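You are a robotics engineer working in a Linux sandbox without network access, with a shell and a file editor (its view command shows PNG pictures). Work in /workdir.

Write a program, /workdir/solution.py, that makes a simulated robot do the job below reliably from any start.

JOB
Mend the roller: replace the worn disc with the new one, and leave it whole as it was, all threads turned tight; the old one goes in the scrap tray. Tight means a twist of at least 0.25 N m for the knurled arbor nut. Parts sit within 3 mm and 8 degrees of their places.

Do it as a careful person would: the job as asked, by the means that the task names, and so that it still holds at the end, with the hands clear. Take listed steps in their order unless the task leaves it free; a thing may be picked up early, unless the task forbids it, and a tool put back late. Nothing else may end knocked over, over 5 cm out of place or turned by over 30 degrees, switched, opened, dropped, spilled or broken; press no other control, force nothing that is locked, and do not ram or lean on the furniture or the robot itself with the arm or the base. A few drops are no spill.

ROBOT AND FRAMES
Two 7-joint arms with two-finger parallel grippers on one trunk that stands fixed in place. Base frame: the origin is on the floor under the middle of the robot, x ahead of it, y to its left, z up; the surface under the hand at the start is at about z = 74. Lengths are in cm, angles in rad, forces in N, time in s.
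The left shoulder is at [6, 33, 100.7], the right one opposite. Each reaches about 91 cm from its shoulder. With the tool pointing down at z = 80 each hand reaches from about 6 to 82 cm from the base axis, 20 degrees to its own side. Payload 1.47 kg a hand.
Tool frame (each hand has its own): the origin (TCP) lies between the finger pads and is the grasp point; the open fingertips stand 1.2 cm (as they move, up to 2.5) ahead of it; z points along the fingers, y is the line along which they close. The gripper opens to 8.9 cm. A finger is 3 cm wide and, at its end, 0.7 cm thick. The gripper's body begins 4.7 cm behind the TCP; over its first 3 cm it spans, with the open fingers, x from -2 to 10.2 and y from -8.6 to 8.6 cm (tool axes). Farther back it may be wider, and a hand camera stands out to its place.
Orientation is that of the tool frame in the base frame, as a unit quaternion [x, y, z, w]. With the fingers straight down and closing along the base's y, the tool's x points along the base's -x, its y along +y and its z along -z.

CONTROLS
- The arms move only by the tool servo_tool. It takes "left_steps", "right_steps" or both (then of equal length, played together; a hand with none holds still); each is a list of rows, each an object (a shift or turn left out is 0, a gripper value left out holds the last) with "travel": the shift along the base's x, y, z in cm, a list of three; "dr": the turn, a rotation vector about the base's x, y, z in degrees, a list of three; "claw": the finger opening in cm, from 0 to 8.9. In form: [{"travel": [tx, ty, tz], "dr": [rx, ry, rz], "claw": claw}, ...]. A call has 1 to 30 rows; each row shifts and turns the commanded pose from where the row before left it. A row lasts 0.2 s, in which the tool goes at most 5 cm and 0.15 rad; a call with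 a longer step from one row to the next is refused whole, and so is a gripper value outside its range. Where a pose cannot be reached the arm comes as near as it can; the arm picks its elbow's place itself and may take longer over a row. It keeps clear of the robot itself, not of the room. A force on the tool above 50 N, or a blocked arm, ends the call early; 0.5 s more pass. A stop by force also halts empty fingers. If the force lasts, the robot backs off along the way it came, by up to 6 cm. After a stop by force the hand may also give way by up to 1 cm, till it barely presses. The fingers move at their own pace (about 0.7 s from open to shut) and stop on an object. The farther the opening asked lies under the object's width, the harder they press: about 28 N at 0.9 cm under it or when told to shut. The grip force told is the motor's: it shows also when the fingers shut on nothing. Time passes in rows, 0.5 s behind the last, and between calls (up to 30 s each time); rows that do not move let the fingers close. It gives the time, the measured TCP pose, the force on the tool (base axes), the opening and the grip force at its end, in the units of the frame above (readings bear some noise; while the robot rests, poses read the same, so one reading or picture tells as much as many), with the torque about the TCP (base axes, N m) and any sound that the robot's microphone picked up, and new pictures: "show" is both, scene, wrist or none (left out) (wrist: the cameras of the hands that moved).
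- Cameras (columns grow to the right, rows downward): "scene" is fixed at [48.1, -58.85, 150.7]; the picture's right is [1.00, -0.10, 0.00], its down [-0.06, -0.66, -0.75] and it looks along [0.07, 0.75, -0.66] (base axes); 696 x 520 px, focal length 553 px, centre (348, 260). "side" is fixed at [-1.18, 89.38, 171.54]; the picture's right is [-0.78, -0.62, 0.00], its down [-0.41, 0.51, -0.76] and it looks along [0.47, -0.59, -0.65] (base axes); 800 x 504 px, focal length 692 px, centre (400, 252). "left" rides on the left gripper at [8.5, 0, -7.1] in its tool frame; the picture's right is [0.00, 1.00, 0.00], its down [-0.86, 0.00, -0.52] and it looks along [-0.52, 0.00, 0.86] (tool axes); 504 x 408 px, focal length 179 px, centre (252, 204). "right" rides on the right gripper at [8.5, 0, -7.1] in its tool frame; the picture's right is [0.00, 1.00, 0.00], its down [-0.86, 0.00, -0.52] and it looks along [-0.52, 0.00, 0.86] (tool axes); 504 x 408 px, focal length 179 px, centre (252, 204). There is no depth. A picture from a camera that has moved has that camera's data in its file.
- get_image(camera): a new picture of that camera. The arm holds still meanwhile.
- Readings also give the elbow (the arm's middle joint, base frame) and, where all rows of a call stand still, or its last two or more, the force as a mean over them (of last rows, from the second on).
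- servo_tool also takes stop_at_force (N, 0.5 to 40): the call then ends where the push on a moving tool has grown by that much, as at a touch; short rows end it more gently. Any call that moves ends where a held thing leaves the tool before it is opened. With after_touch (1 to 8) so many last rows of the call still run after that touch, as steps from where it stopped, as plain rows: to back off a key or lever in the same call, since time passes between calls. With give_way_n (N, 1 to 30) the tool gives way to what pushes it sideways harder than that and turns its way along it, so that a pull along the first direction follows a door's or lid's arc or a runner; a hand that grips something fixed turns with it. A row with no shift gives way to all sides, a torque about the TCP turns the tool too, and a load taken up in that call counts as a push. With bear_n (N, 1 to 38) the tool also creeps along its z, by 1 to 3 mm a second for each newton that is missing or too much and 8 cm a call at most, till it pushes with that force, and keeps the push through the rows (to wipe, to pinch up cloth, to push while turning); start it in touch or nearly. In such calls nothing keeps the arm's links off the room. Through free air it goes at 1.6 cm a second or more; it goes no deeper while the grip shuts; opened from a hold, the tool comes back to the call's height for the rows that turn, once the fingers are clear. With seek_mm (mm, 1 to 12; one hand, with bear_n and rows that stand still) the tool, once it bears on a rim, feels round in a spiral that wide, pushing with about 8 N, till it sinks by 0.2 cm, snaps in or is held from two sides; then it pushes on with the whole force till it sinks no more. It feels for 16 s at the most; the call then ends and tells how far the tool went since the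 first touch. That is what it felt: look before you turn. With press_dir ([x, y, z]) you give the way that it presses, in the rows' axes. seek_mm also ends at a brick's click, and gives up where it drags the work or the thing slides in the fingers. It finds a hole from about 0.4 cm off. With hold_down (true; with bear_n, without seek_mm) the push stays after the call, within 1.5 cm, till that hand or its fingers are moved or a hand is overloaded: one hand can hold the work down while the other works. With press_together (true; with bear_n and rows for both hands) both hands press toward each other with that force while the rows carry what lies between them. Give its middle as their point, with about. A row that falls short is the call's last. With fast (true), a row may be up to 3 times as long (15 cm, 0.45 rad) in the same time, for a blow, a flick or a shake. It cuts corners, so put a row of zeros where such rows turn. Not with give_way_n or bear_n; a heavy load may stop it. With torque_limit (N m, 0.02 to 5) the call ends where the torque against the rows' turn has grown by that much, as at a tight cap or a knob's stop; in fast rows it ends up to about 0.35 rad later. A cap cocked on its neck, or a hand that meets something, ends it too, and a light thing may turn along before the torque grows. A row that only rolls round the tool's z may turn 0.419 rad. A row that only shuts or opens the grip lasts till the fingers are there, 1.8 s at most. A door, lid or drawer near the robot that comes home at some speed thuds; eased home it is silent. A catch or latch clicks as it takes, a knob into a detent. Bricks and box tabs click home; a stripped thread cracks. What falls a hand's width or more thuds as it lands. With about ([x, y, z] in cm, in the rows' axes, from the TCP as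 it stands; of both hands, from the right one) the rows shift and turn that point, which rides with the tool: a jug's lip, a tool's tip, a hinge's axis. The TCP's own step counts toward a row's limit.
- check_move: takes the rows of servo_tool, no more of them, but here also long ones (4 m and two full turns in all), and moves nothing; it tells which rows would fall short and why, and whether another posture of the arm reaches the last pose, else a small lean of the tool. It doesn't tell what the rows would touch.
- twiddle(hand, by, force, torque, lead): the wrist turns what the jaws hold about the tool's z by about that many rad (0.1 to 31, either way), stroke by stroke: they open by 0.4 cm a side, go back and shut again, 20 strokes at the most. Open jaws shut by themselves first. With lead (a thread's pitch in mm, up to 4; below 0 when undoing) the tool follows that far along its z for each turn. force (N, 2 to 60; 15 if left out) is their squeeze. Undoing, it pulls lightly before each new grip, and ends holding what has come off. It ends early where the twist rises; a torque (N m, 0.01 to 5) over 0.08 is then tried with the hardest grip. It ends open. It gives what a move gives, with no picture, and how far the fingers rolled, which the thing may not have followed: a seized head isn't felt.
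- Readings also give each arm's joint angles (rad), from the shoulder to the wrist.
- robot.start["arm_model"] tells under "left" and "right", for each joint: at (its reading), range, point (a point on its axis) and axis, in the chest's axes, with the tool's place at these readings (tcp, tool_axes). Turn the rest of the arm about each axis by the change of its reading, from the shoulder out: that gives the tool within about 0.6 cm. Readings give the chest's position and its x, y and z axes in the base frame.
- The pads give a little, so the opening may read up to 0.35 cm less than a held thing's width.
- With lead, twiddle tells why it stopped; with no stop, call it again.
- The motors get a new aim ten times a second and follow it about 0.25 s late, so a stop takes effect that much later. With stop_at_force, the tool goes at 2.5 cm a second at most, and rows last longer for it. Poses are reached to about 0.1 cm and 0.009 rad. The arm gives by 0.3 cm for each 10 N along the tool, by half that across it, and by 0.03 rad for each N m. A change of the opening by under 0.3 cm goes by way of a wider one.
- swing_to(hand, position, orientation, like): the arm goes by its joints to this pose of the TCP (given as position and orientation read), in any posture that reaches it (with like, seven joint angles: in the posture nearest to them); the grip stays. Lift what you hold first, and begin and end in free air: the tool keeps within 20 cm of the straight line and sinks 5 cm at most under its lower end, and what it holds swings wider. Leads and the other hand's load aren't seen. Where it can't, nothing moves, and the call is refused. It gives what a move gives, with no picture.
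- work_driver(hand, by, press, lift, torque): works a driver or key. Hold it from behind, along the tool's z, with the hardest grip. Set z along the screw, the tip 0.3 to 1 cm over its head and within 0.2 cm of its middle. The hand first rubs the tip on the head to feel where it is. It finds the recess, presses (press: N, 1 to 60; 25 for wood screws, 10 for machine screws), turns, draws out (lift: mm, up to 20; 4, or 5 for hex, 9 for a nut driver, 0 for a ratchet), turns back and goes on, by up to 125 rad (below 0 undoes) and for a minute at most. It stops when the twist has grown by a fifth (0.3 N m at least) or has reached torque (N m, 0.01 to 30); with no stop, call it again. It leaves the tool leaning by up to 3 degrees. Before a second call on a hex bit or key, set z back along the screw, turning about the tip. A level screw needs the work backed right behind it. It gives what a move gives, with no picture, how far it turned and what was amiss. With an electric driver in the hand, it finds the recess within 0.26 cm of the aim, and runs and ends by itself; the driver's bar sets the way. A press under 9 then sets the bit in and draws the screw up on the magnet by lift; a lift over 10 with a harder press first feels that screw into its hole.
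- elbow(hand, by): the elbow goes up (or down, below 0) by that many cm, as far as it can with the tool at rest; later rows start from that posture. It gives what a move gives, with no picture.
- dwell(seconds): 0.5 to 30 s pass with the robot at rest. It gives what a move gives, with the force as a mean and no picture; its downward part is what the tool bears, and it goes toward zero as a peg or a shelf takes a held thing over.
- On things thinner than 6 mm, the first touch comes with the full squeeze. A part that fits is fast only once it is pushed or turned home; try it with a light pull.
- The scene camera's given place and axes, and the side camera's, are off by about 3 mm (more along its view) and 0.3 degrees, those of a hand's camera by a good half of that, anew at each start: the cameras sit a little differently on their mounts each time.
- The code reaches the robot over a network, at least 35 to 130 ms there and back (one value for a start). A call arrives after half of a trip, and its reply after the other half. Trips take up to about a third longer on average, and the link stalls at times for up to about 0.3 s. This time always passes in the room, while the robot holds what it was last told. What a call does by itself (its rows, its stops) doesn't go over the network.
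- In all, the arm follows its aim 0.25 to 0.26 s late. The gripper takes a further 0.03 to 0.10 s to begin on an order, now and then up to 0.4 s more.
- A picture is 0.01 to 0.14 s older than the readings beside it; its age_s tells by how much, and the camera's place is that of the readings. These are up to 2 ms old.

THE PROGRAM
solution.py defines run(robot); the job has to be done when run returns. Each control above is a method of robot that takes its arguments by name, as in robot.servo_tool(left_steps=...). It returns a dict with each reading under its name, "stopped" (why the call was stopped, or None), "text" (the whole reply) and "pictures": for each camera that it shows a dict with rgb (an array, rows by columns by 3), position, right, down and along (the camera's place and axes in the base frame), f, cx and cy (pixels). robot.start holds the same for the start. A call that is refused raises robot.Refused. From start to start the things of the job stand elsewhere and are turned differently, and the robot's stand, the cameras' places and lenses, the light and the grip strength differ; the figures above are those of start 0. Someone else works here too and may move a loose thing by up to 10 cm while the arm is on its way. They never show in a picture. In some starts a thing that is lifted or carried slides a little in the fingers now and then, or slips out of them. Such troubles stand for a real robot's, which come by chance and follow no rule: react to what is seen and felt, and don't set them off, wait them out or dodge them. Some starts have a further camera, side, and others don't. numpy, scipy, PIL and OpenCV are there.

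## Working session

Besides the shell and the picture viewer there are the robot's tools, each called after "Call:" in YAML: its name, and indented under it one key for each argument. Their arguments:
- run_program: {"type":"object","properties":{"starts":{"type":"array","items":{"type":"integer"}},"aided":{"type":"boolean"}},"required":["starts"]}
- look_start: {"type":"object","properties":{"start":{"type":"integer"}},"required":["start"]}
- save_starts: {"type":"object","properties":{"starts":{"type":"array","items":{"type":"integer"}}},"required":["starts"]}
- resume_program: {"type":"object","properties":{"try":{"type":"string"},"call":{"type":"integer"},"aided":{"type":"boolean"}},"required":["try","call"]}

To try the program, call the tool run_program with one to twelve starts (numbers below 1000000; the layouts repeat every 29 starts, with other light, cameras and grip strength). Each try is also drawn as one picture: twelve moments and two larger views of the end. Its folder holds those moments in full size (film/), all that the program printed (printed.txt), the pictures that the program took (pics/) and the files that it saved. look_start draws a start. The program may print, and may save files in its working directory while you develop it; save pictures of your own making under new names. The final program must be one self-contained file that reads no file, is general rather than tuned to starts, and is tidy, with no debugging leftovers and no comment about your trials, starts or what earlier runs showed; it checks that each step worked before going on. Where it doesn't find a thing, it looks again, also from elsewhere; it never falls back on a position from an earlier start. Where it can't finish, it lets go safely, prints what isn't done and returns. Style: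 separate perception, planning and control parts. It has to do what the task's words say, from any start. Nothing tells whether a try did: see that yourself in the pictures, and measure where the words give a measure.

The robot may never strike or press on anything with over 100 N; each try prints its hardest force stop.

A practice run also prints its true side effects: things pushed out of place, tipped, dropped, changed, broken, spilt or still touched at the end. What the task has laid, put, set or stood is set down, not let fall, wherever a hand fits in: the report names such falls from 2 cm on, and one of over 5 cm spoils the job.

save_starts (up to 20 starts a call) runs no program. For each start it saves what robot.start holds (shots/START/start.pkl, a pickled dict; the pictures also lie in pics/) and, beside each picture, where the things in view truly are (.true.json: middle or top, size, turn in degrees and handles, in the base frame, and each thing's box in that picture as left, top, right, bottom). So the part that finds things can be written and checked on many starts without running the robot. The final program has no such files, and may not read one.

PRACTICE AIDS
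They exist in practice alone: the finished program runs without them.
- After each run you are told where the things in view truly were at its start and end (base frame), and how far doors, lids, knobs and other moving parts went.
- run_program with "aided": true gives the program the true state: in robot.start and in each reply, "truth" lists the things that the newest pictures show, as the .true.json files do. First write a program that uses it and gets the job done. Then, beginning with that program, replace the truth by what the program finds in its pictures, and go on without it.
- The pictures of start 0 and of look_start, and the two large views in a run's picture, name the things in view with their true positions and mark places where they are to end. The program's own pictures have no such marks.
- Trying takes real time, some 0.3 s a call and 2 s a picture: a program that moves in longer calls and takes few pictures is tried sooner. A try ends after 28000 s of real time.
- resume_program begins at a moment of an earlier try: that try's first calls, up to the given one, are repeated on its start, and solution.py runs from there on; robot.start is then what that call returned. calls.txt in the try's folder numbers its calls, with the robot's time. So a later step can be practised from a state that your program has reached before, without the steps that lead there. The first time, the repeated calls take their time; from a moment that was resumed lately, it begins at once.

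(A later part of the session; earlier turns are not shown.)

Call:
run_program:
  starts: [93,94,95,96,97,98,99,100,101,102,103,104]
  aided: false

```text
start 93: the program ran to its end; ended at 897 s after 319 calls; force stops 0; side effects: none; picture: runs/042_start93/film.png
truly, at the start (base frame, cm): disc middle [56.5, 8.0, 79.3], turned -90.0 degrees; disc middle [56.5, 8.0, 82.5], turned -90.0 degrees; disc middle [55.7, 33.9, 75.1], turned -157.0 degrees; disc middle [56.5, 8.0, 88.9], turned -90.0 degrees; roller flange middle [56.5, 8.0, 90.5], turned -90.0 degrees; knurled arbor nut middle [56.5, 8.0, 92.0], turned -90.0 degrees; worn disc middle [56.5, 8.0, 85.7], turned -90.0 degrees; scrap top [73.3, -14.4, 74.4], turned -69.0 degrees
truly, at the end (base frame, cm): disc middle [56.5, 8.0, 79.3], turned -90.0 degrees; disc middle [56.5, 8.0, 82.5], turned -90.0 degrees; spacer middle [56.5, 8.0, 84.1], turned -90.0 degrees; disc middle [56.5, 8.0, 85.7], turned 150.0 degrees; disc middle [56.5, 8.0, 88.9], turned -90.0 degrees; roller flange middle [56.5, 8.0, 90.5], turned -91.0 degrees; knurled arbor nut middle [56.5, 8.0, 91.9], turned 61.0 degrees; worn disc middle [73.5, -14.0, 75.5], turned 141.0 degrees; scrap top [73.3, -14.4, 74.4], turned -69.0 degrees
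The roller is mended and tight, and the worn disc is in the tray.

start 94: the program ran to its end; ended at 854 s after 316 calls; force stops 0; side effects: none; picture: runs/042_start94/film.png
truly, at the start (base frame, cm): disc middle [56.5, 8.0, 79.3], turned -90.0 degrees; disc middle [56.5, 8.0, 82.5], turned -90.0 degrees; disc middle [58.4, 25.6, 75.1], turned 153.0 degrees; disc middle [56.5, 8.0, 88.9], turned -90.0 degrees; roller flange middle [56.5, 8.0, 90.5], turned -90.0 degrees; knurled arbor nut middle [56.5, 8.0, 92.0], turned -90.0 degrees; worn disc middle [56.5, 8.0, 85.7], turned -90.0 degrees; scrap top [73.3, -10.0, 74.4], turned -98.0 degrees
truly, at the end (base frame, cm): disc middle [56.5, 8.0, 79.3], turned -90.0 degrees; disc middle [56.5, 8.0, 82.5], turned -90.0 degrees; disc middle [56.5, 8.0, 85.7], turned 150.0 degrees; disc middle [56.5, 8.0, 88.9], turned -90.0 degrees; roller flange middle [56.5, 8.0, 90.5], turned -90.0 degrees; knurled arbor nut middle [56.5, 8.0, 92.0], turned 48.0 degrees; worn disc middle [73.6, -9.8, 75.5], turned -107.0 degrees; scrap top [73.3, -10.0, 74.4], turned -98.0 degrees
The roller is mended and tight, and the worn disc is in the tray.

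start 95: the program ran to its end; ended at 817 s after 294 calls; force stops 0; side effects: none; picture: runs/042_start95/film.png
truly, at the start (base frame, cm): disc middle [51.5, -17.0, 79.3], turned -90.0 degrees; disc middle [51.5, -17.0, 82.5], turned -90.0 degrees; disc middle [35.8, -15.2, 75.1], turned 11.0 degrees; disc middle [51.5, -17.0, 88.9], turned -90.0 degrees; roller flange middle [51.5, -17.0, 90.5], turned -90.0 degrees; knurled arbor nut middle [51.5, -17.0, 92.0], turned -90.0 degrees; worn disc middle [51.5, -17.0, 85.7], turned -90.0 degrees; scrap top [66.4, -38.0, 74.4], turned -100.0 degrees
truly, at the end (base frame, cm): disc middle [51.5, -17.0, 79.3], turned -90.0 degrees; disc middle [51.5, -17.0, 82.5], turned -90.0 degrees; spacer middle [51.5, -17.0, 84.1], turned -90.0 degrees; disc middle [51.5, -17.0, 85.7], turned -30.0 degrees; spacer middle [51.5, -17.0, 87.3], turned -90.0 degrees; disc middle [51.5, -17.0, 88.9], turned -90.0 degrees; roller flange middle [51.5, -17.0, 90.5], turned -90.0 degrees; knurled arbor nut middle [51.5, -17.0, 92.0], turned -9.0 degrees; worn disc middle [67.1, -37.9, 75.5], turned -114.0 degrees; scrap top [66.4, -38.0, 74.4], turned -100.0 degrees
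The roller is mended and tight, and the worn disc is in the tray.

start 96: the program ran to its end; ended at 943 s after 341 calls; force stops 0; side effects: none; picture: runs/042_start96/film.png
truly, at the start (base frame, cm): disc middle [51.5, -17.0, 79.3], turned -90.0 degrees; disc middle [51.5, -17.0, 82.5], turned -90.0 degrees; disc middle [42.3, -0.7, 75.1], turned -116.0 degrees; disc middle [51.5, -17.0, 88.9], turned -90.0 degrees; roller flange middle [51.5, -17.0, 90.5], turned -90.0 degrees; knurled arbor nut middle [51.5, -17.0, 92.0], turned -90.0 degrees; worn disc middle [51.5, -17.0, 85.7], turned -90.0 degrees; scrap top [42.1, -38.6, 74.4], turned -89.0 degrees; scrap tray middle [42.1, -38.6, 75.7], turned -89.0 degrees
truly, at the end (base frame, cm): disc middle [51.5, -17.0, 79.3], turned -90.0 degrees; disc middle [51.5, -17.0, 82.5], turned -90.0 degrees; disc middle [51.5, -17.0, 85.7], turned -150.0 degrees; disc middle [51.5, -17.0, 88.9], turned -90.0 degrees; roller flange middle [51.5, -17.0, 90.5], turned -89.0 degrees; knurled arbor nut middle [51.5, -17.0, 91.9], turned -29.0 degrees; worn disc middle [43.2, -38.5, 75.5], turned -106.0 degrees; scrap top [42.1, -38.6, 74.4], turned -89.0 degrees; scrap tray middle [42.1, -38.6, 75.7], turned -89.0 degrees
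Trying again: the nut slipped out of the fingers.
The roller is mended and tight, and the worn disc is in the tray.

start 97: the program ran to its end; ended at 1014 s after 370 calls; force stops 0; side effects: none; picture: runs/042_start97/film.png
truly, at the start (base frame, cm): disc middle [56.5, 28.0, 79.3], turned -90.0 degrees; disc middle [56.5, 28.0, 82.5], turned -90.0 degrees; disc middle [40.6, 40.8, 75.1], turned 101.0 degrees; disc middle [56.5, 28.0, 88.9], turned -90.0 degrees; roller flange middle [56.5, 28.0, 90.5], turned -90.0 degrees; knurled arbor nut middle [56.5, 28.0, 92.0], turned -90.0 degrees; worn disc middle [56.5, 28.0, 85.7], turned -90.0 degrees; scrap top [55.2, 1.3, 74.4], turned -62.0 degrees; scrap tray middle [55.2, 1.3, 75.7], turned -62.0 degrees
truly, at the end (base frame, cm): disc middle [56.5, 28.0, 79.3], turned -90.0 degrees; disc middle [56.5, 28.0, 82.5], turned -90.0 degrees; disc middle [56.5, 28.0, 85.7], turned 91.0 degrees; disc middle [56.5, 28.0, 88.9], turned 31.0 degrees; roller flange middle [56.5, 28.0, 90.5], turned -90.0 degrees; knurled arbor nut middle [56.5, 28.0, 92.0], turned -63.0 degrees; worn disc middle [55.5, 1.1, 75.5], turned -105.0 degrees; scrap top [55.2, 1.3, 74.4], turned -62.0 degrees
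Trying again: the disc slipped out of the fingers.
The roller is mended and tight, and the worn disc is in the tray.

start 98: the program ran to its end; ended at 836 s after 294 calls; force stops 0; side effects: none; picture: runs/042_start98/film.png
truly, at the start (base frame, cm): roller flange middle [51.5, 13.0, 77.7], turned -90.0 degrees; disc middle [51.5, 13.0, 79.3], turned -90.0 degrees; disc middle [51.5, 13.0, 82.5], turned -90.0 degrees; spacer middle [51.5, 13.0, 84.1], turned -90.0 degrees; disc middle [56.4, 36.0, 75.1], turned 40.0 degrees; spacer middle [51.5, 13.0, 87.3], turned -90.0 degrees; disc middle [51.5, 13.0, 88.9], turned -90.0 degrees; roller flange middle [51.5, 13.0, 90.5], turned -90.0 degrees; knurled arbor nut middle [51.5, 13.0, 92.0], turned -90.0 degrees; worn disc middle [51.5, 13.0, 85.7], turned -90.0 degrees; scrap top [62.1, -7.4, 74.4], turned -88.0 degrees
truly, at the end (base frame, cm): roller flange middle [51.5, 13.0, 77.7], turned -90.0 degrees; disc middle [51.5, 13.0, 79.3], turned -90.0 degrees; disc middle [51.5, 13.0, 82.5], turned -90.0 degrees; spacer middle [51.5, 13.0, 84.1], turned -90.0 degrees; disc middle [51.5, 13.0, 85.7], turned 30.0 degrees; spacer middle [51.5, 13.0, 87.3], turned 150.0 degrees; disc middle [51.5, 13.0, 88.9], turned -90.0 degrees; roller flange middle [51.5, 13.0, 90.5], turned -150.0 degrees; knurled arbor nut middle [51.5, 13.0, 91.9], turned 28.0 degrees; worn disc middle [62.6, -7.5, 75.5], turned -102.0 degrees; scrap top [62.1, -7.4, 74.4], turned -88.0 degrees
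Trying again: the flange has been moved.
The roller is mended and tight, and the worn disc is in the tray.

start 99: the program ran to its end; ended at 882 s after 319 calls; force stops 0; side effects: none; picture: runs/042_start99/film.png
truly, at the start (base frame, cm): disc middle [66.5, 8.0, 79.3], turned -90.0 degrees; disc middle [66.5, 8.0, 82.5], turned -90.0 degrees; disc middle [68.4, 26.9, 75.1], turned -57.0 degrees; disc middle [66.5, 8.0, 88.9], turned -90.0 degrees; roller flange middle [66.5, 8.0, 90.5], turned -90.0 degrees; knurled arbor nut middle [66.5, 8.0, 92.0], turned -90.0 degrees; worn disc middle [66.5, 8.0, 85.7], turned -90.0 degrees; scrap top [74.8, -18.3, 74.4], turned -112.0 degrees
truly, at the end (base frame, cm): disc middle [66.5, 8.0, 79.3], turned -90.0 degrees; disc middle [66.5, 8.0, 82.5], turned -90.0 degrees; disc middle [66.5, 8.0, 85.7], turned -90.0 degrees; disc middle [66.5, 8.0, 88.9], turned -90.0 degrees; roller flange middle [66.5, 8.0, 90.5], turned -90.0 degrees; knurled arbor nut middle [66.5, 8.0, 91.9], turned 64.0 degrees; worn disc middle [74.8, -18.4, 75.5], turned -117.0 degrees; scrap top [74.8, -18.3, 74.4], turned -112.0 degrees
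The roller is mended and tight, and the worn disc is in the tray.

start 100: the program ran to its end; ended at 802 s after 287 calls; force stops 0; side effects: none; picture: runs/042_start100/film.png
truly, at the start (base frame, cm): disc middle [56.5, 8.0, 79.3], turned -90.0 degrees; disc middle [56.5, 8.0, 82.5], turned -90.0 degrees; disc middle [60.1, 36.6, 75.1], turned 124.0 degrees; disc middle [56.5, 8.0, 88.9], turned -90.0 degrees; roller flange middle [56.5, 8.0, 90.5], turned -90.0 degrees; knurled arbor nut middle [56.5, 8.0, 92.0], turned -90.0 degrees; worn disc middle [56.5, 8.0, 85.7], turned -90.0 degrees; scrap top [52.9, -12.6, 74.4], turned -113.0 degrees
truly, at the end (base frame, cm): disc middle [56.5, 8.0, 79.3], turned -90.0 degrees; disc middle [56.5, 8.0, 82.5], turned -90.0 degrees; disc middle [56.5, 8.0, 85.7], turned 90.0 degrees; disc middle [56.5, 8.0, 88.9], turned -90.0 degrees; roller flange middle [56.5, 8.0, 90.5], turned -90.0 degrees; knurled arbor nut middle [56.5, 8.0, 91.9], turned -154.0 degrees; worn disc middle [53.0, -13.1, 75.5], turned -132.0 degrees; scrap top [52.9, -12.6, 74.4], turned -113.0 degrees
The roller is mended and tight, and the worn disc is in the tray.

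start 101: the program ran to its end; ended at 791 s after 282 calls; force stops 0; side effects: none; picture: runs/042_start101/film.png
truly, at the start (base frame, cm): disc middle [51.5, -27.0, 79.3], turned -90.0 degrees; disc middle [51.5, -27.0, 82.5], turned -90.0 degrees; disc middle [51.2, -1.8, 75.1], turned -178.0 degrees; disc middle [51.5, -27.0, 88.9], turned -90.0 degrees; roller flange middle [51.5, -27.0, 90.5], turned -90.0 degrees; knurled arbor nut middle [51.5, -27.0, 92.0], turned -90.0 degrees; worn disc middle [51.5, -27.0, 85.7], turned -90.0 degrees; scrap top [47.6, -47.6, 74.4], turned -110.0 degrees; scrap tray middle [47.6, -47.6, 75.7], turned -110.0 degrees
truly, at the end (base frame, cm): disc middle [51.5, -27.0, 79.3], turned -90.0 degrees; disc middle [51.5, -27.0, 82.5], turned -90.0 degrees; disc middle [51.5, -27.0, 85.7], turned 150.0 degrees; disc middle [51.5, -27.0, 88.9], turned -90.0 degrees; roller flange middle [51.5, -26.9, 90.5], turned -90.0 degrees; knurled arbor nut middle [51.5, -27.0, 92.0], turned -148.0 degrees; worn disc middle [48.0, -47.6, 75.5], turned -116.0 degrees; scrap top [47.6, -47.6, 74.4], turned -110.0 degrees; scrap tray middle [47.6, -47.6, 75.7], turned -110.0 degrees
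The roller is mended and tight, and the worn disc is in the tray.

start 102: the program ran to its end; ended at 810 s after 298 calls; force stops 0; side effects: none; picture: runs/042_start102/film.png
truly, at the start (base frame, cm): roller flange middle [51.5, -7.0, 77.7], turned -90.0 degrees; disc middle [51.5, -7.0, 79.3], turned -90.0 degrees; disc middle [51.5, -7.0, 82.5], turned -90.0 degrees; spacer middle [51.5, -7.0, 84.1], turned -90.0 degrees; disc middle [35.1, 2.6, 75.1], turned 0.0 degrees; spacer middle [51.5, -7.0, 87.3], turned -90.0 degrees; disc middle [51.5, -7.0, 88.9], turned -90.0 degrees; roller flange middle [51.5, -7.0, 90.5], turned -90.0 degrees; knurled arbor nut middle [51.5, -7.0, 92.0], turned -90.0 degrees; worn disc middle [51.5, -7.0, 85.7], turned -90.0 degrees; scrap top [48.5, -32.2, 74.4], turned -113.0 degrees
truly, at the end (base frame, cm): roller flange middle [51.5, -7.0, 77.7], turned -90.0 degrees; disc middle [51.5, -7.0, 79.3], turned -90.0 degrees; disc middle [51.5, -7.0, 82.5], turned -90.0 degrees; spacer middle [51.5, -7.0, 84.1], turned -90.0 degrees; disc middle [51.5, -7.0, 85.7], turned -30.0 degrees; spacer middle [51.5, -7.0, 87.3], turned -90.0 degrees; disc middle [51.5, -7.0, 88.9], turned -89.0 degrees; roller flange middle [51.5, -7.0, 90.5], turned -90.0 degrees; knurled arbor nut middle [51.5, -7.0, 92.0], turned -161.0 degrees; worn disc middle [48.6, -31.9, 75.5], turned -94.0 degrees; scrap top [48.5, -32.2, 74.4], turned -113.0 degrees; scrap tray middle [48.5, -32.2, 75.7], turned -113.0 degrees
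The roller is mended and tight, and the worn disc is in the tray.

start 103: the program ran to its end; ended at 895 s after 328 calls; force stops 0; side effects: none; picture: runs/042_start103/film.png
truly, at the start (base frame, cm): disc middle [66.5, 8.0, 79.3], turned -90.0 degrees; disc middle [66.5, 8.0, 82.5], turned -90.0 degrees; disc middle [69.2, 25.9, 75.1], turned 38.0 degrees; disc middle [66.5, 8.0, 88.9], turned -90.0 degrees; roller flange middle [66.5, 8.0, 90.5], turned -90.0 degrees; knurled arbor nut middle [66.5, 8.0, 92.0], turned -90.0 degrees; worn disc middle [66.5, 8.0, 85.7], turned -90.0 degrees; scrap top [72.5, -15.8, 74.4], turned -126.0 degrees
truly, at the end (base frame, cm): disc middle [66.5, 8.0, 79.3], turned -90.0 degrees; disc middle [66.5, 8.0, 82.5], turned -90.0 degrees; disc middle [66.5, 8.0, 85.7], turned 30.0 degrees; disc middle [66.5, 8.0, 88.9], turned -90.0 degrees; roller flange middle [66.5, 8.0, 90.5], turned -91.0 degrees; knurled arbor nut middle [66.5, 8.0, 91.9], turned -89.0 degrees; worn disc middle [73.4, -15.9, 75.5], turned 170.0 degrees; scrap top [72.5, -15.8, 74.4], turned -126.0 degrees
Trying again: the worn disc has been moved.
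The roller is mended and tight, and the worn disc is in the tray.

start 104: the program ran to its end; ended at 1027 s after 399 calls; force stops 0; side effects: none; picture: runs/042_start104/film.png
truly, at the start (base frame, cm): disc middle [51.5, 23.0, 79.3], turned -90.0 degrees; disc middle [51.5, 23.0, 82.5], turned -90.0 degrees; disc middle [61.4, 33.7, 75.1], turned -34.0 degrees; disc middle [51.5, 23.0, 88.9], turned -90.0 degrees; roller flange middle [51.5, 23.0, 90.5], turned -90.0 degrees; knurled arbor nut middle [51.5, 23.0, 92.0], turned -90.0 degrees; worn disc middle [51.5, 23.0, 85.7], turned -90.0 degrees; scrap top [61.5, 3.6, 74.4], turned -68.0 degrees
truly, at the end (base frame, cm): disc middle [51.5, 23.0, 79.3], turned -90.0 degrees; disc middle [51.5, 23.0, 82.5], turned -90.0 degrees; disc middle [51.5, 23.0, 85.7], turned -90.0 degrees; disc middle [51.5, 23.0, 88.9], turned -90.0 degrees; roller flange middle [51.5, 23.0, 90.5], turned -30.0 degrees; knurled arbor nut middle [51.5, 23.0, 91.9], turned 138.0 degrees; worn disc middle [61.6, 3.5, 75.5], turned -106.0 degrees; scrap top [61.5, 3.6, 74.4], turned -68.0 degrees
Trying again: the disc slipped out of the fingers.
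Trying again: the flange does not sit well in the fingers.
Trying again: the flange slipped out of the fingers.
Trying again: the nut slipped out of the fingers.
The roller is mended and tight, and the worn disc is in the tray.
```

View /workdir/runs/042_start104/film.png

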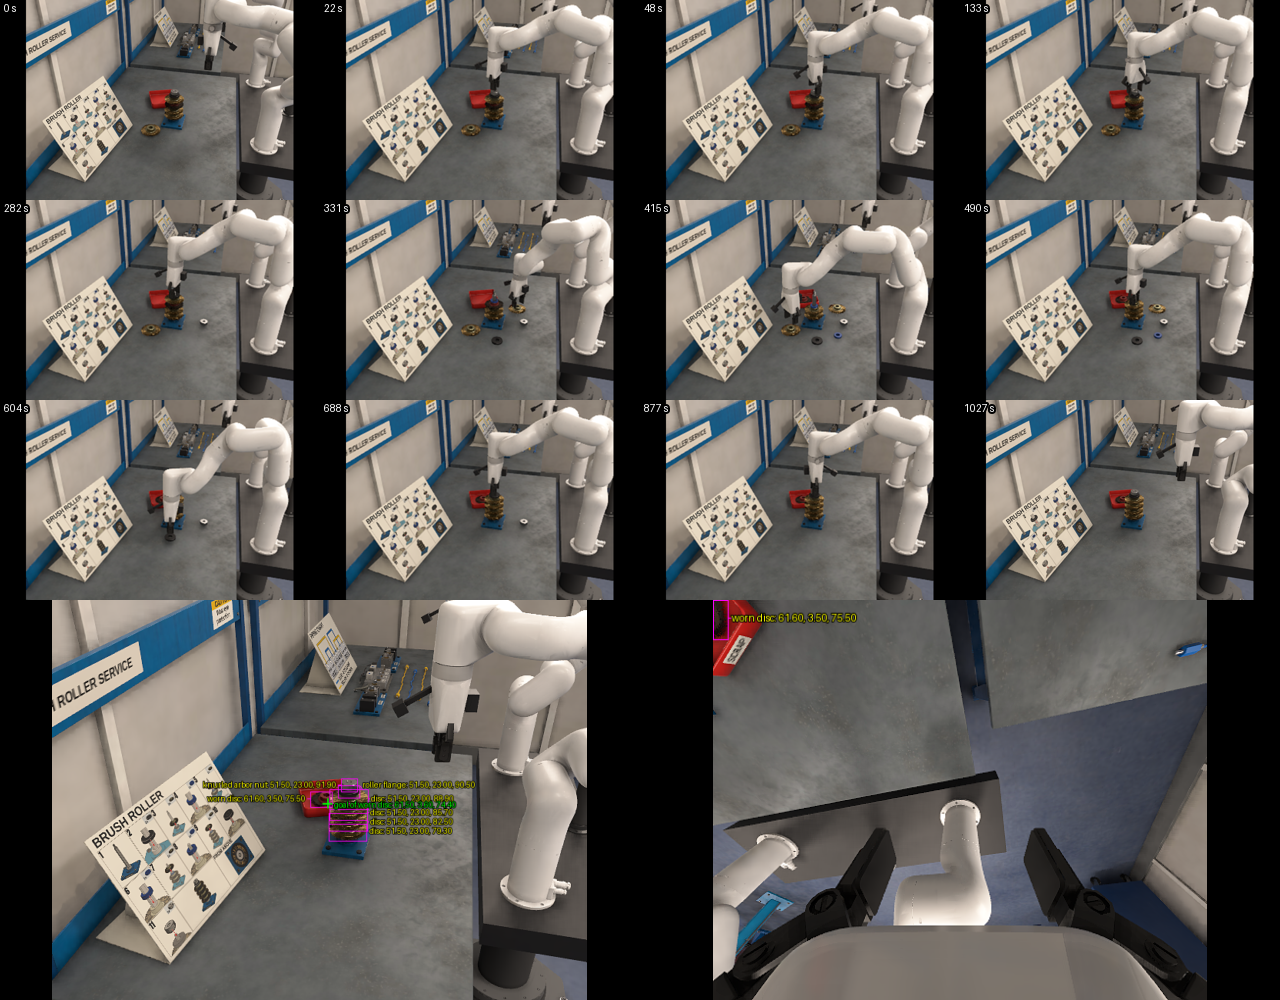

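```bash
cd /workdir; ls runs/042_start104 runs/042_start104/film; for s in 93 94 95 96 97 98 99 100 101 102 103 104; do echo "== $s"; grep -i twiddle runs/042_start$s/calls.txt | tail -1 | cut -c1-300; done; tail -15 runs/042_start104/calls.txt | cut -c1-250
```

```text
runs/042_start104:
calls.txt
film
film.png
pics
printed.txt
solution.py

runs/042_start104/film:
00_0s.png
01_22s.png
02_48s.png
03_133s.png
04_282s.png
05_331s.png
06_415s.png
07_490s.png
08_604s.png
09_688s.png
10_877s.png
11_1027s.png
== 93
312 883.2 s twiddle
== 94
309 840.2 s twiddle
== 95
287 804.5 s twiddle
== 96
334 929.5 s twiddle
== 97
363 1000.5 s twiddle
== 98
287 821.9 s twiddle
== 99
312 867.8 s twiddle
== 100
280 787.5 s twiddle
== 101
275 776.8 s twiddle
== 102
291 795.3 s twiddle
== 103
321 880.1 s twiddle
== 104
392 1010.5 s twiddle
385 806.4 s servo_tool
386 809.5 s servo_tool
387 810.4 s servo_tool
388 811.4 s servo_tool
389 813.0 s servo_tool
390 876.5 s twiddle
391 937.5 s twiddle
392 1010.5 s twiddle
393 1012.2 s servo_tool
394 1017.2 s servo_tool
395 1018.4 s servo_tool
396 1022.4 s servo_tool
397 1023.4 s servo_tool
398 1024.4 s servo_tool
399 1027.0 s servo_tool
```

```bash
cd /workdir; grep -h "twiddle" runs/0[12]*/log.txt runs/04*/log.txt | grep STOP | sed 's/.*twiddle \(-\?\)[0-9.]* .*STOP/\1 STOP/' | sed 's/[0-9]\+\.[0-9]\+ rad/X rad/g' | cut -c1-200 | sort | uniq -c | sort -rn | head -30
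python3 - <<'E'
from PIL import Image, ImageDraw
import glob
W,H=420,315
sheet=Image.new('RGB',(4*W,3*H))
for i,s in enumerate(range(93,105)):
    f=sorted(glob.glob(f'runs/042_start{s}/film/*.png'))[-1]
    im=Image.open(f).convert('RGB').resize((W,H)); ImageDraw.Draw(im).text((4,4),str(s),fill='yellow')
    sheet.paste(im,(i%4*W,i//4*H))
sheet.save('dev/ends_042.png')
E
cmp solution.py runs/042_start104/solution.py && echo same
```

```text
     15 - STOP it has come off its thread and is still held fingers rolled: -9.425 | strokes: 4
      8  STOP the twist at the wrist rose to the torque asked for fingers rolled: 4.206 | strokes: 5
      7 - STOP it has come off its thread and is still held fingers rolled: -12.566 | strokes: 5
      4 - STOP it has come off its thread and is still held fingers rolled: -9.076 | strokes: 4
      4  STOP the twist at the wrist rose to the torque asked for fingers rolled: 4.451 | strokes: 5
      3 - STOP it has come off its thread and is still held fingers rolled: -12.217 | strokes: 5
      3  STOP the twist at the wrist rose to the torque asked for fingers rolled: 4.067 | strokes: 5
      2 - STOP it has come off its thread and is still held fingers rolled: -5.934 | strokes: 3
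      2  STOP the twist at the wrist rose to the torque asked for fingers rolled: 4.643 | strokes: 5
      2  STOP the twist at the wrist rose to the torque asked for fingers rolled: 4.189 | strokes: 5
      1 - STOP it turns too hard, or the strokes slip, at about 0.76 N m fingers rolled: -11.502 | strokes: 6
      1 - STOP it turns too hard, or the strokes slip, at about 0.75 N m fingers rolled: -10.071 | strokes: 6
      1 - STOP it turns too hard, or the strokes slip, at about 0.74 N m fingers rolled: -9.076 | strokes: 6
      1 - STOP it turns too hard, or the strokes slip, at about 0.73 N m fingers rolled: -9.652 | strokes: 6
      1 - STOP it turns too hard, or the strokes slip, at about 0.73 N m fingers rolled: -9.425 | strokes: 6
      1 - STOP it has come off its thread and is still held fingers rolled: -9.338 | strokes: 4
      1 - STOP it has come off its thread and is still held fingers rolled: -2.967 | strokes: 2
      1 - STOP it has come off its thread and is still held fingers rolled: -2.793 | strokes: 2
      1 - STOP it has come off its thread and is still held fingers rolled: -2.618 | strokes: 2
      1  STOP the twist at the wrist rose to the torque asked for fingers rolled: 6.126 | strokes: 6
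      1  STOP the twist at the wrist rose to the torque asked for fingers rolled: 5.76 | strokes: 6
      1  STOP the twist at the wrist rose to the torque asked for fingers rolled: 5.585 | strokes: 7
      1  STOP the twist at the wrist rose to the torque asked for fingers rolled: 5.463 | strokes: 6
      1  STOP the twist at the wrist rose to the torque asked for fingers rolled: 5.428 | strokes: 7
      1  STOP the twist at the wrist rose to the torque asked for fingers rolled: 5.236 | strokes: 8
      1  STOP the twist at the wrist rose to the torque asked for fingers rolled: 5.114 | strokes: 6
      1  STOP the twist at the wrist rose to the torque asked for fingers rolled: 4.992 | strokes: 4
      1  STOP the twist at the wrist rose to the torque asked for fingers rolled: 4.73 | strokes: 5
      1  STOP the twist at the wrist rose to the torque asked for fingers rolled: 4.555 | strokes: 5
      1  STOP the twist at the wrist rose to the torque asked for fingers rolled: 4.555 | strokes: 4
same
```

View /workdir/dev/ends_042.png

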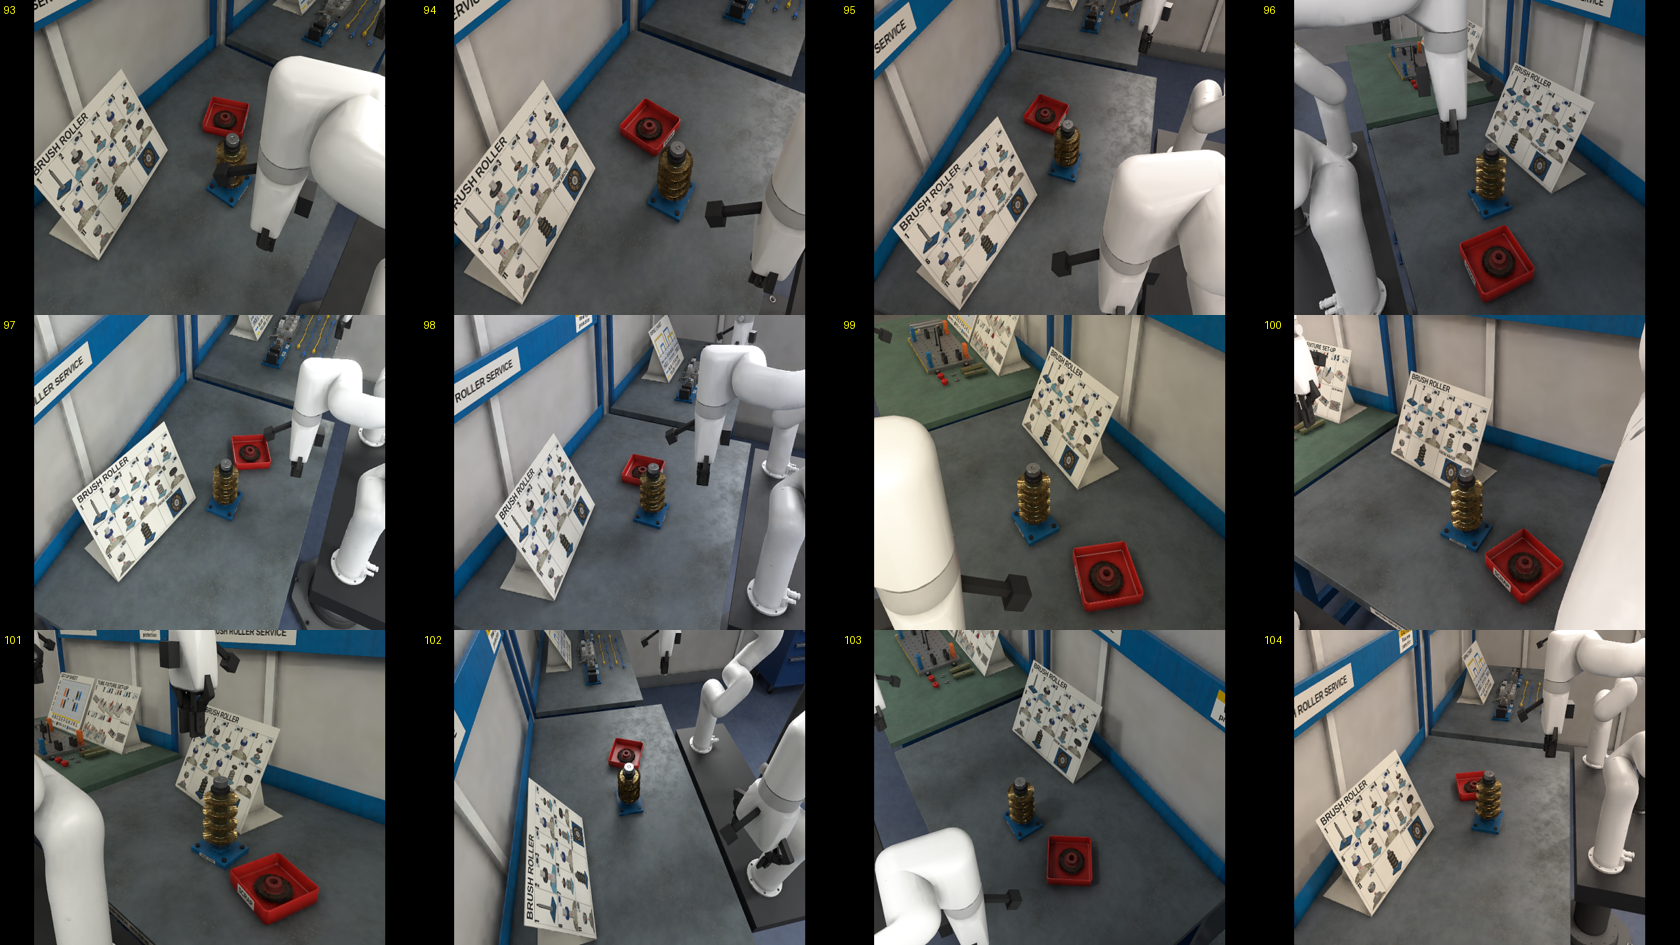

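Call:
run_program:
  starts: [105,106,107,108,109,110,111,112,113,114,115,116]
  aided: false

```text
start 105: the program ran to its end; ended at 912 s after 330 calls; force stops 0; side effects: none; picture: runs/043_start105/film.png
truly, at the start (base frame, cm): disc middle [61.5, 13.0, 79.3], turned -90.0 degrees; disc middle [61.5, 13.0, 82.5], turned -90.0 degrees; disc middle [48.4, 30.7, 75.1], turned -174.0 degrees; disc middle [61.5, 13.0, 88.9], turned -90.0 degrees; roller flange middle [61.5, 13.0, 90.5], turned -90.0 degrees; knurled arbor nut middle [61.5, 13.0, 92.0], turned -90.0 degrees; worn disc middle [61.5, 13.0, 85.7], turned -90.0 degrees; scrap top [57.5, -11.9, 74.4], turned -97.0 degrees; scrap tray middle [57.5, -11.9, 75.7], turned -97.0 degrees
truly, at the end (base frame, cm): disc middle [61.5, 13.0, 79.3], turned -90.0 degrees; disc middle [61.5, 13.0, 82.5], turned -90.0 degrees; disc middle [61.5, 13.0, 85.7], turned 150.0 degrees; spacer middle [61.5, 13.0, 87.3], turned -90.0 degrees; disc middle [61.5, 13.0, 88.9], turned -30.0 degrees; roller flange middle [61.5, 13.0, 90.5], turned -31.0 degrees; knurled arbor nut middle [61.5, 13.0, 92.0], turned 37.0 degrees; worn disc middle [57.7, -12.2, 75.5], turned -111.0 degrees; scrap top [57.5, -11.9, 74.4], turned -97.0 degrees
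Trying again: the disc slipped out of the fingers.
Trying again: the disc has been moved.
The roller is mended and tight, and the worn disc is in the tray.

start 106: the program ran to its end; ended at 810 s after 297 calls; force stops 0; side effects: none; picture: runs/043_start106/film.png
truly, at the start (base frame, cm): disc middle [61.5, 23.0, 79.3], turned -90.0 degrees; disc middle [61.5, 23.0, 82.5], turned -90.0 degrees; disc middle [71.8, 37.9, 75.1], turned 48.0 degrees; disc middle [61.5, 23.0, 88.9], turned -90.0 degrees; roller flange middle [61.5, 23.0, 90.5], turned -90.0 degrees; knurled arbor nut middle [61.5, 23.0, 92.0], turned -90.0 degrees; worn disc middle [61.5, 23.0, 85.7], turned -90.0 degrees; scrap top [54.4, 0.2, 74.4], turned -85.0 degrees; scrap tray middle [54.4, 0.2, 75.7], turned -85.0 degrees
truly, at the end (base frame, cm): disc middle [61.5, 23.0, 79.3], turned -90.0 degrees; disc middle [61.5, 23.0, 82.5], turned -90.0 degrees; disc middle [61.5, 23.0, 85.7], turned 30.0 degrees; disc middle [61.5, 23.0, 88.9], turned -90.0 degrees; roller flange middle [61.5, 23.0, 90.5], turned -91.0 degrees; knurled arbor nut middle [61.5, 23.0, 91.9], turned -139.0 degrees; worn disc middle [54.7, 0.0, 75.5], turned -115.0 degrees; scrap top [54.4, 0.2, 74.4], turned -85.0 degrees
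The roller is mended and tight, and the worn disc is in the tray.

start 107: the program ran to its end; ended at 831 s after 303 calls; force stops 0; side effects: none; picture: runs/043_start107/film.png
truly, at the start (base frame, cm): disc middle [66.5, 8.0, 79.3], turned -90.0 degrees; disc middle [66.5, 8.0, 82.5], turned -90.0 degrees; disc middle [70.5, 23.7, 75.1], turned -41.0 degrees; disc middle [66.5, 8.0, 88.9], turned -90.0 degrees; roller flange middle [66.5, 8.0, 90.5], turned -90.0 degrees; knurled arbor nut middle [66.5, 8.0, 92.0], turned -90.0 degrees; worn disc middle [66.5, 8.0, 85.7], turned -90.0 degrees; scrap top [73.2, -10.5, 74.4], turned -106.0 degrees
truly, at the end (base frame, cm): disc middle [66.5, 8.0, 79.3], turned -90.0 degrees; disc middle [66.5, 8.0, 82.5], turned -90.0 degrees; disc middle [66.5, 8.0, 85.7], turned -30.0 degrees; disc middle [66.5, 8.0, 88.9], turned -91.0 degrees; roller flange middle [66.5, 8.0, 90.5], turned -91.0 degrees; knurled arbor nut middle [66.5, 8.0, 91.9], turned -155.0 degrees; worn disc middle [73.5, -10.3, 75.5], turned -34.0 degrees; scrap top [73.2, -10.5, 74.4], turned -106.0 degrees
The roller is mended and tight, and the worn disc is in the tray.

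start 108: the program ran to its end; ended at 783 s after 288 calls; force stops 0; side effects: none; picture: runs/043_start108/film.png
truly, at the start (base frame, cm): disc middle [56.5, -22.0, 79.3], turned -90.0 degrees; disc middle [56.5, -22.0, 82.5], turned -90.0 degrees; disc middle [48.8, -2.4, 75.1], turned -59.0 degrees; disc middle [56.5, -22.0, 88.9], turned -90.0 degrees; roller flange middle [56.5, -22.0, 90.5], turned -90.0 degrees; knurled arbor nut middle [56.5, -22.0, 92.0], turned -90.0 degrees; worn disc middle [56.5, -22.0, 85.7], turned -90.0 degrees; scrap top [72.7, -43.9, 74.4], turned -102.0 degrees
truly, at the end (base frame, cm): disc middle [56.5, -22.0, 79.3], turned -90.0 degrees; disc middle [56.5, -22.0, 82.5], turned -90.0 degrees; spacer middle [56.5, -22.0, 84.1], turned -90.0 degrees; disc middle [56.5, -22.0, 85.7], turned -90.0 degrees; disc middle [56.5, -22.0, 88.9], turned -90.0 degrees; roller flange middle [56.5, -22.0, 90.5], turned -89.0 degrees; knurled arbor nut middle [56.5, -22.0, 92.0], turned -144.0 degrees; worn disc middle [73.1, -44.0, 75.5], turned -112.0 degrees; scrap top [72.7, -43.9, 74.4], turned -102.0 degrees
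The roller is mended and tight, and the worn disc is in the tray.

start 109: the program ran to its end; ended at 979 s after 363 calls; force stops 0; side effects: none; picture: runs/043_start109/film.png
truly, at the start (base frame, cm): disc middle [56.5, -27.0, 79.3], turned -90.0 degrees; disc middle [56.5, -27.0, 82.5], turned -90.0 degrees; disc middle [62.2, -12.7, 75.1], turned 177.0 degrees; disc middle [56.5, -27.0, 88.9], turned -90.0 degrees; roller flange middle [56.5, -27.0, 90.5], turned -90.0 degrees; knurled arbor nut middle [56.5, -27.0, 92.0], turned -90.0 degrees; worn disc middle [56.5, -27.0, 85.7], turned -90.0 degrees; scrap top [56.8, -48.0, 74.4], turned -105.0 degrees; scrap tray middle [56.8, -48.0, 75.7], turned -105.0 degrees
truly, at the end (base frame, cm): disc middle [56.5, -27.0, 79.3], turned -90.0 degrees; disc middle [56.5, -27.0, 82.5], turned -90.0 degrees; spacer middle [56.5, -27.0, 84.1], turned -90.0 degrees; disc middle [56.5, -27.0, 85.7], turned 149.0 degrees; spacer middle [56.5, -27.0, 87.3], turned -90.0 degrees; disc middle [56.5, -27.0, 88.9], turned -91.0 degrees; roller flange middle [56.5, -27.0, 90.5], turned -90.0 degrees; knurled arbor nut middle [56.5, -27.0, 91.9], turned 95.0 degrees; worn disc middle [57.0, -48.0, 75.5], turned -113.0 degrees; scrap top [56.8, -48.0, 74.4], turned -105.0 degrees
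Trying again: the nut slipped out of the fingers.
Trying again: the nut slipped out of the fingers.
The roller is mended and tight, and the worn disc is in the tray.

start 110: the program ran to its end; ended at 823 s after 306 calls; force stops 0; side effects: none; picture: runs/043_start110/film.png
truly, at the start (base frame, cm): disc middle [71.5, 13.0, 79.3], turned -90.0 degrees; disc middle [71.5, 13.0, 82.5], turned -90.0 degrees; disc middle [69.0, 29.9, 75.1], turned 24.0 degrees; disc middle [71.5, 13.0, 88.9], turned -90.0 degrees; roller flange middle [71.5, 13.0, 90.5], turned -90.0 degrees; knurled arbor nut middle [71.5, 13.0, 92.0], turned -90.0 degrees; worn disc middle [71.5, 13.0, 85.7], turned -90.0 degrees; scrap top [61.9, -9.1, 74.4], turned -63.0 degrees; scrap tray middle [61.9, -9.1, 75.7], turned -63.0 degrees
truly, at the end (base frame, cm): disc middle [71.5, 13.0, 79.3], turned -90.0 degrees; disc middle [71.5, 13.0, 82.5], turned -90.0 degrees; disc middle [71.5, 13.0, 85.7], turned 29.0 degrees; disc middle [71.5, 13.0, 88.9], turned -90.0 degrees; roller flange middle [71.5, 13.0, 90.5], turned -90.0 degrees; knurled arbor nut middle [71.5, 13.0, 92.0], turned 107.0 degrees; worn disc middle [62.0, -9.1, 75.5], turned -98.0 degrees; scrap top [61.9, -9.1, 74.4], turned -63.0 degrees
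The roller is mended and tight, and the worn disc is in the tray.

start 111: the program ran to its end; ended at 838 s after 302 calls; force stops 0; side effects: none; picture: runs/043_start111/film.png
truly, at the start (base frame, cm): disc middle [51.5, 23.0, 79.3], turned -90.0 degrees; disc middle [51.5, 23.0, 82.5], turned -90.0 degrees; disc middle [58.8, 47.6, 75.1], turned -139.0 degrees; disc middle [51.5, 23.0, 88.9], turned -90.0 degrees; roller flange middle [51.5, 23.0, 90.5], turned -90.0 degrees; knurled arbor nut middle [51.5, 23.0, 92.0], turned -90.0 degrees; worn disc middle [51.5, 23.0, 85.7], turned -90.0 degrees; scrap top [45.3, 1.5, 74.4], turned -57.0 degrees; scrap tray middle [45.3, 1.5, 75.7], turned -57.0 degrees
truly, at the end (base frame, cm): disc middle [51.5, 23.0, 79.3], turned -90.0 degrees; disc middle [51.5, 23.0, 82.5], turned -90.0 degrees; disc middle [51.5, 23.0, 85.7], turned -150.0 degrees; disc middle [51.5, 23.0, 88.9], turned -90.0 degrees; roller flange middle [51.5, 23.0, 90.5], turned -90.0 degrees; knurled arbor nut middle [51.5, 23.0, 92.0], turned -44.0 degrees; worn disc middle [45.6, 1.5, 75.5], turned -93.0 degrees; scrap top [45.3, 1.5, 74.4], turned -57.0 degrees
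The roller is mended and tight, and the worn disc is in the tray.

start 112: the program ran to its end; ended at 816 s after 281 calls; force stops 0; side effects: none; picture: runs/043_start112/film.png
truly, at the start (base frame, cm): disc middle [56.5, 28.0, 79.3], turned -90.0 degrees; disc middle [56.5, 28.0, 82.5], turned -90.0 degrees; disc middle [60.1, 42.6, 75.1], turned 20.0 degrees; disc middle [56.5, 28.0, 88.9], turned -90.0 degrees; roller flange middle [56.5, 28.0, 90.5], turned -90.0 degrees; knurled arbor nut middle [56.5, 28.0, 92.0], turned -90.0 degrees; worn disc middle [56.5, 28.0, 85.7], turned -90.0 degrees; scrap top [50.3, 0.7, 74.4], turned -79.0 degrees; scrap tray middle [50.3, 0.7, 75.7], turned -79.0 degrees
truly, at the end (base frame, cm): disc middle [56.5, 28.0, 79.3], turned -90.0 degrees; disc middle [56.5, 28.0, 82.5], turned -90.0 degrees; disc middle [56.5, 28.0, 85.7], turned -29.0 degrees; disc middle [56.5, 28.0, 88.9], turned -90.0 degrees; roller flange middle [56.5, 28.0, 90.5], turned -91.0 degrees; knurled arbor nut middle [56.5, 28.0, 91.9], turned -147.0 degrees; worn disc middle [50.6, 0.5, 75.5], turned -120.0 degrees; scrap top [50.3, 0.7, 74.4], turned -79.0 degrees
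The roller is mended and tight, and the worn disc is in the tray.

start 113: the program ran to its end; ended at 856 s after 310 calls; force stops 0; side effects: none; picture: runs/043_start113/film.png
truly, at the start (base frame, cm): disc middle [61.5, 13.0, 79.3], turned -90.0 degrees; disc middle [61.5, 13.0, 82.5], turned -90.0 degrees; disc middle [67.0, 31.8, 75.1], turned -151.0 degrees; disc middle [61.5, 13.0, 88.9], turned -90.0 degrees; roller flange middle [61.5, 13.0, 90.5], turned -90.0 degrees; knurled arbor nut middle [61.5, 13.0, 92.0], turned -90.0 degrees; worn disc middle [61.5, 13.0, 85.7], turned -90.0 degrees; scrap top [59.5, -14.5, 74.4], turned -113.0 degrees
truly, at the end (base frame, cm): disc middle [61.5, 13.0, 79.3], turned -90.0 degrees; disc middle [61.5, 13.0, 82.5], turned -90.0 degrees; disc middle [61.5, 13.0, 85.7], turned -150.0 degrees; disc middle [61.5, 13.1, 88.9], turned -90.0 degrees; roller flange middle [61.5, 13.0, 90.5], turned -91.0 degrees; knurled arbor nut middle [61.5, 13.0, 92.0], turned 108.0 degrees; worn disc middle [59.2, -14.4, 75.5], turned -135.0 degrees; scrap top [59.5, -14.5, 74.4], turned -113.0 degrees
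The roller is mended and tight, and the worn disc is in the tray.

start 114: the program ran to its end; ended at 812 s after 296 calls; force stops 0; side effects: none; picture: runs/043_start114/film.png
truly, at the start (base frame, cm): disc middle [61.5, -17.0, 79.3], turned -90.0 degrees; disc middle [61.5, -17.0, 82.5], turned -90.0 degrees; disc middle [60.3, 4.0, 75.1], turned -119.0 degrees; disc middle [61.5, -17.0, 88.9], turned -90.0 degrees; roller flange middle [61.5, -17.0, 90.5], turned -90.0 degrees; knurled arbor nut middle [61.5, -17.0, 92.0], turned -90.0 degrees; worn disc middle [61.5, -17.0, 85.7], turned -90.0 degrees; scrap top [57.2, -44.4, 74.4], turned -115.0 degrees
truly, at the end (base frame, cm): disc middle [61.5, -17.0, 79.3], turned -90.0 degrees; disc middle [61.5, -17.0, 82.5], turned -90.0 degrees; disc middle [61.5, -17.0, 85.7], turned -150.0 degrees; disc middle [61.5, -17.0, 88.9], turned -90.0 degrees; roller flange middle [61.5, -17.0, 90.5], turned -90.0 degrees; knurled arbor nut middle [61.5, -17.0, 92.0], turned 29.0 degrees; worn disc middle [58.1, -45.0, 75.5], turned -131.0 degrees; scrap top [57.2, -44.4, 74.4], turned -115.0 degrees
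The roller is mended and tight, and the worn disc is in the tray.

start 115: the program ran to its end; ended at 863 s after 323 calls; force stops 0; side effects: none; picture: runs/043_start115/film.png
truly, at the start (base frame, cm): disc middle [56.5, 8.0, 79.3], turned -90.0 degrees; disc middle [56.5, 8.0, 82.5], turned -90.0 degrees; disc middle [46.4, 35.3, 75.1], turned -112.0 degrees; disc middle [56.5, 8.0, 88.9], turned -90.0 degrees; roller flange middle [56.5, 8.0, 90.5], turned -90.0 degrees; knurled arbor nut middle [56.5, 8.0, 92.0], turned -90.0 degrees; worn disc middle [56.5, 8.0, 85.7], turned -90.0 degrees; scrap top [70.7, -10.3, 74.4], turned -71.0 degrees
truly, at the end (base frame, cm): disc middle [56.5, 8.0, 79.3], turned -90.0 degrees; disc middle [56.5, 8.0, 82.5], turned -90.0 degrees; disc middle [56.5, 8.0, 85.7], turned -150.0 degrees; spacer middle [56.5, 8.0, 87.3], turned -90.0 degrees; disc middle [56.5, 8.0, 88.9], turned -89.0 degrees; roller flange middle [56.5, 8.0, 90.5], turned -90.0 degrees; knurled arbor nut middle [56.5, 8.0, 91.9], turned 23.0 degrees; worn disc middle [71.1, -9.8, 75.5], turned 155.0 degrees; scrap top [70.7, -10.3, 74.4], turned -71.0 degrees
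Trying again: the worn disc has been moved.
The roller is mended and tight, and the worn disc is in the tray.

start 116: the program ran to its end; ended at 847 s after 294 calls; force stops 0; side effects: none; picture: runs/043_start116/film.png
truly, at the start (base frame, cm): disc middle [61.5, 13.0, 79.3], turned -90.0 degrees; disc middle [61.5, 13.0, 82.5], turned -90.0 degrees; disc middle [50.7, 36.3, 75.1], turned 177.0 degrees; disc middle [61.5, 13.0, 88.9], turned -90.0 degrees; roller flange middle [61.5, 13.0, 90.5], turned -90.0 degrees; knurled arbor nut middle [61.5, 13.0, 92.0], turned -90.0 degrees; worn disc middle [61.5, 13.0, 85.7], turned -90.0 degrees; scrap top [57.7, -12.0, 74.4], turned -86.0 degrees
truly, at the end (base frame, cm): disc middle [61.5, 13.0, 79.3], turned -90.0 degrees; disc middle [61.5, 13.0, 82.5], turned -90.0 degrees; disc middle [61.5, 13.0, 85.7], turned 150.0 degrees; disc middle [61.5, 13.0, 88.9], turned -90.0 degrees; roller flange middle [61.5, 13.0, 90.5], turned -90.0 degrees; knurled arbor nut middle [61.5, 13.0, 91.9], turned 30.0 degrees; worn disc middle [58.1, -12.2, 75.5], turned -111.0 degrees; scrap top [57.7, -12.0, 74.4], turned -86.0 degrees
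The roller is mended and tight, and the worn disc is in the tray.
```

```bash
cd /workdir; cmp solution.py runs/043_start116/solution.py && cmp solution.py old/solution_042.py && echo unchanged
cat > dev/ends.py <<'E'
import sys, glob
from PIL import Image, ImageDraw
run=sys.argv[1]; dirs=sorted(glob.glob(f'runs/{run}_start*'),key=lambda d:int(d.split('start')[1]))
W,H=420,315
sheet=Image.new('RGB',(4*W,3*H))
for i,d in enumerate(dirs):
    im=Image.open(sorted(glob.glob(d+'/film/*.png'))[-1]).convert('RGB').resize((W,H))
    ImageDraw.Draw(im).text((4,4),d.split('start')[1],fill='yellow'); sheet.paste(im,(i%4*W,i//4*H))
sheet.save(f'dev/ends_{run}.png')
E
python3 dev/ends.py 043; grep -H "Trying\|Stopped" runs/04[23]_start*/printed.txt
```

```text
unchanged
runs/042_start103/printed.txt:Trying again: the worn disc has been moved.
runs/042_start104/printed.txt:Trying again: the disc slipped out of the fingers.
runs/042_start104/printed.txt:Trying again: the flange does not sit well in the fingers.
runs/042_start104/printed.txt:Trying again: the flange slipped out of the fingers.
runs/042_start104/printed.txt:Trying again: the nut slipped out of the fingers.
runs/042_start96/printed.txt:Trying again: the nut slipped out of the fingers.
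runs/042_start97/printed.txt:Trying again: the disc slipped out of the fingers.
runs/042_start98/printed.txt:Trying again: the flange has been moved.
runs/043_start105/printed.txt:Trying again: the disc slipped out of the fingers.
runs/043_start105/printed.txt:Trying again: the disc has been moved.
runs/043_start109/printed.txt:Trying again: the nut slipped out of the fingers.
runs/043_start109/printed.txt:Trying again: the nut slipped out of the fingers.
runs/043_start115/printed.txt:Trying again: the worn disc has been moved.
```

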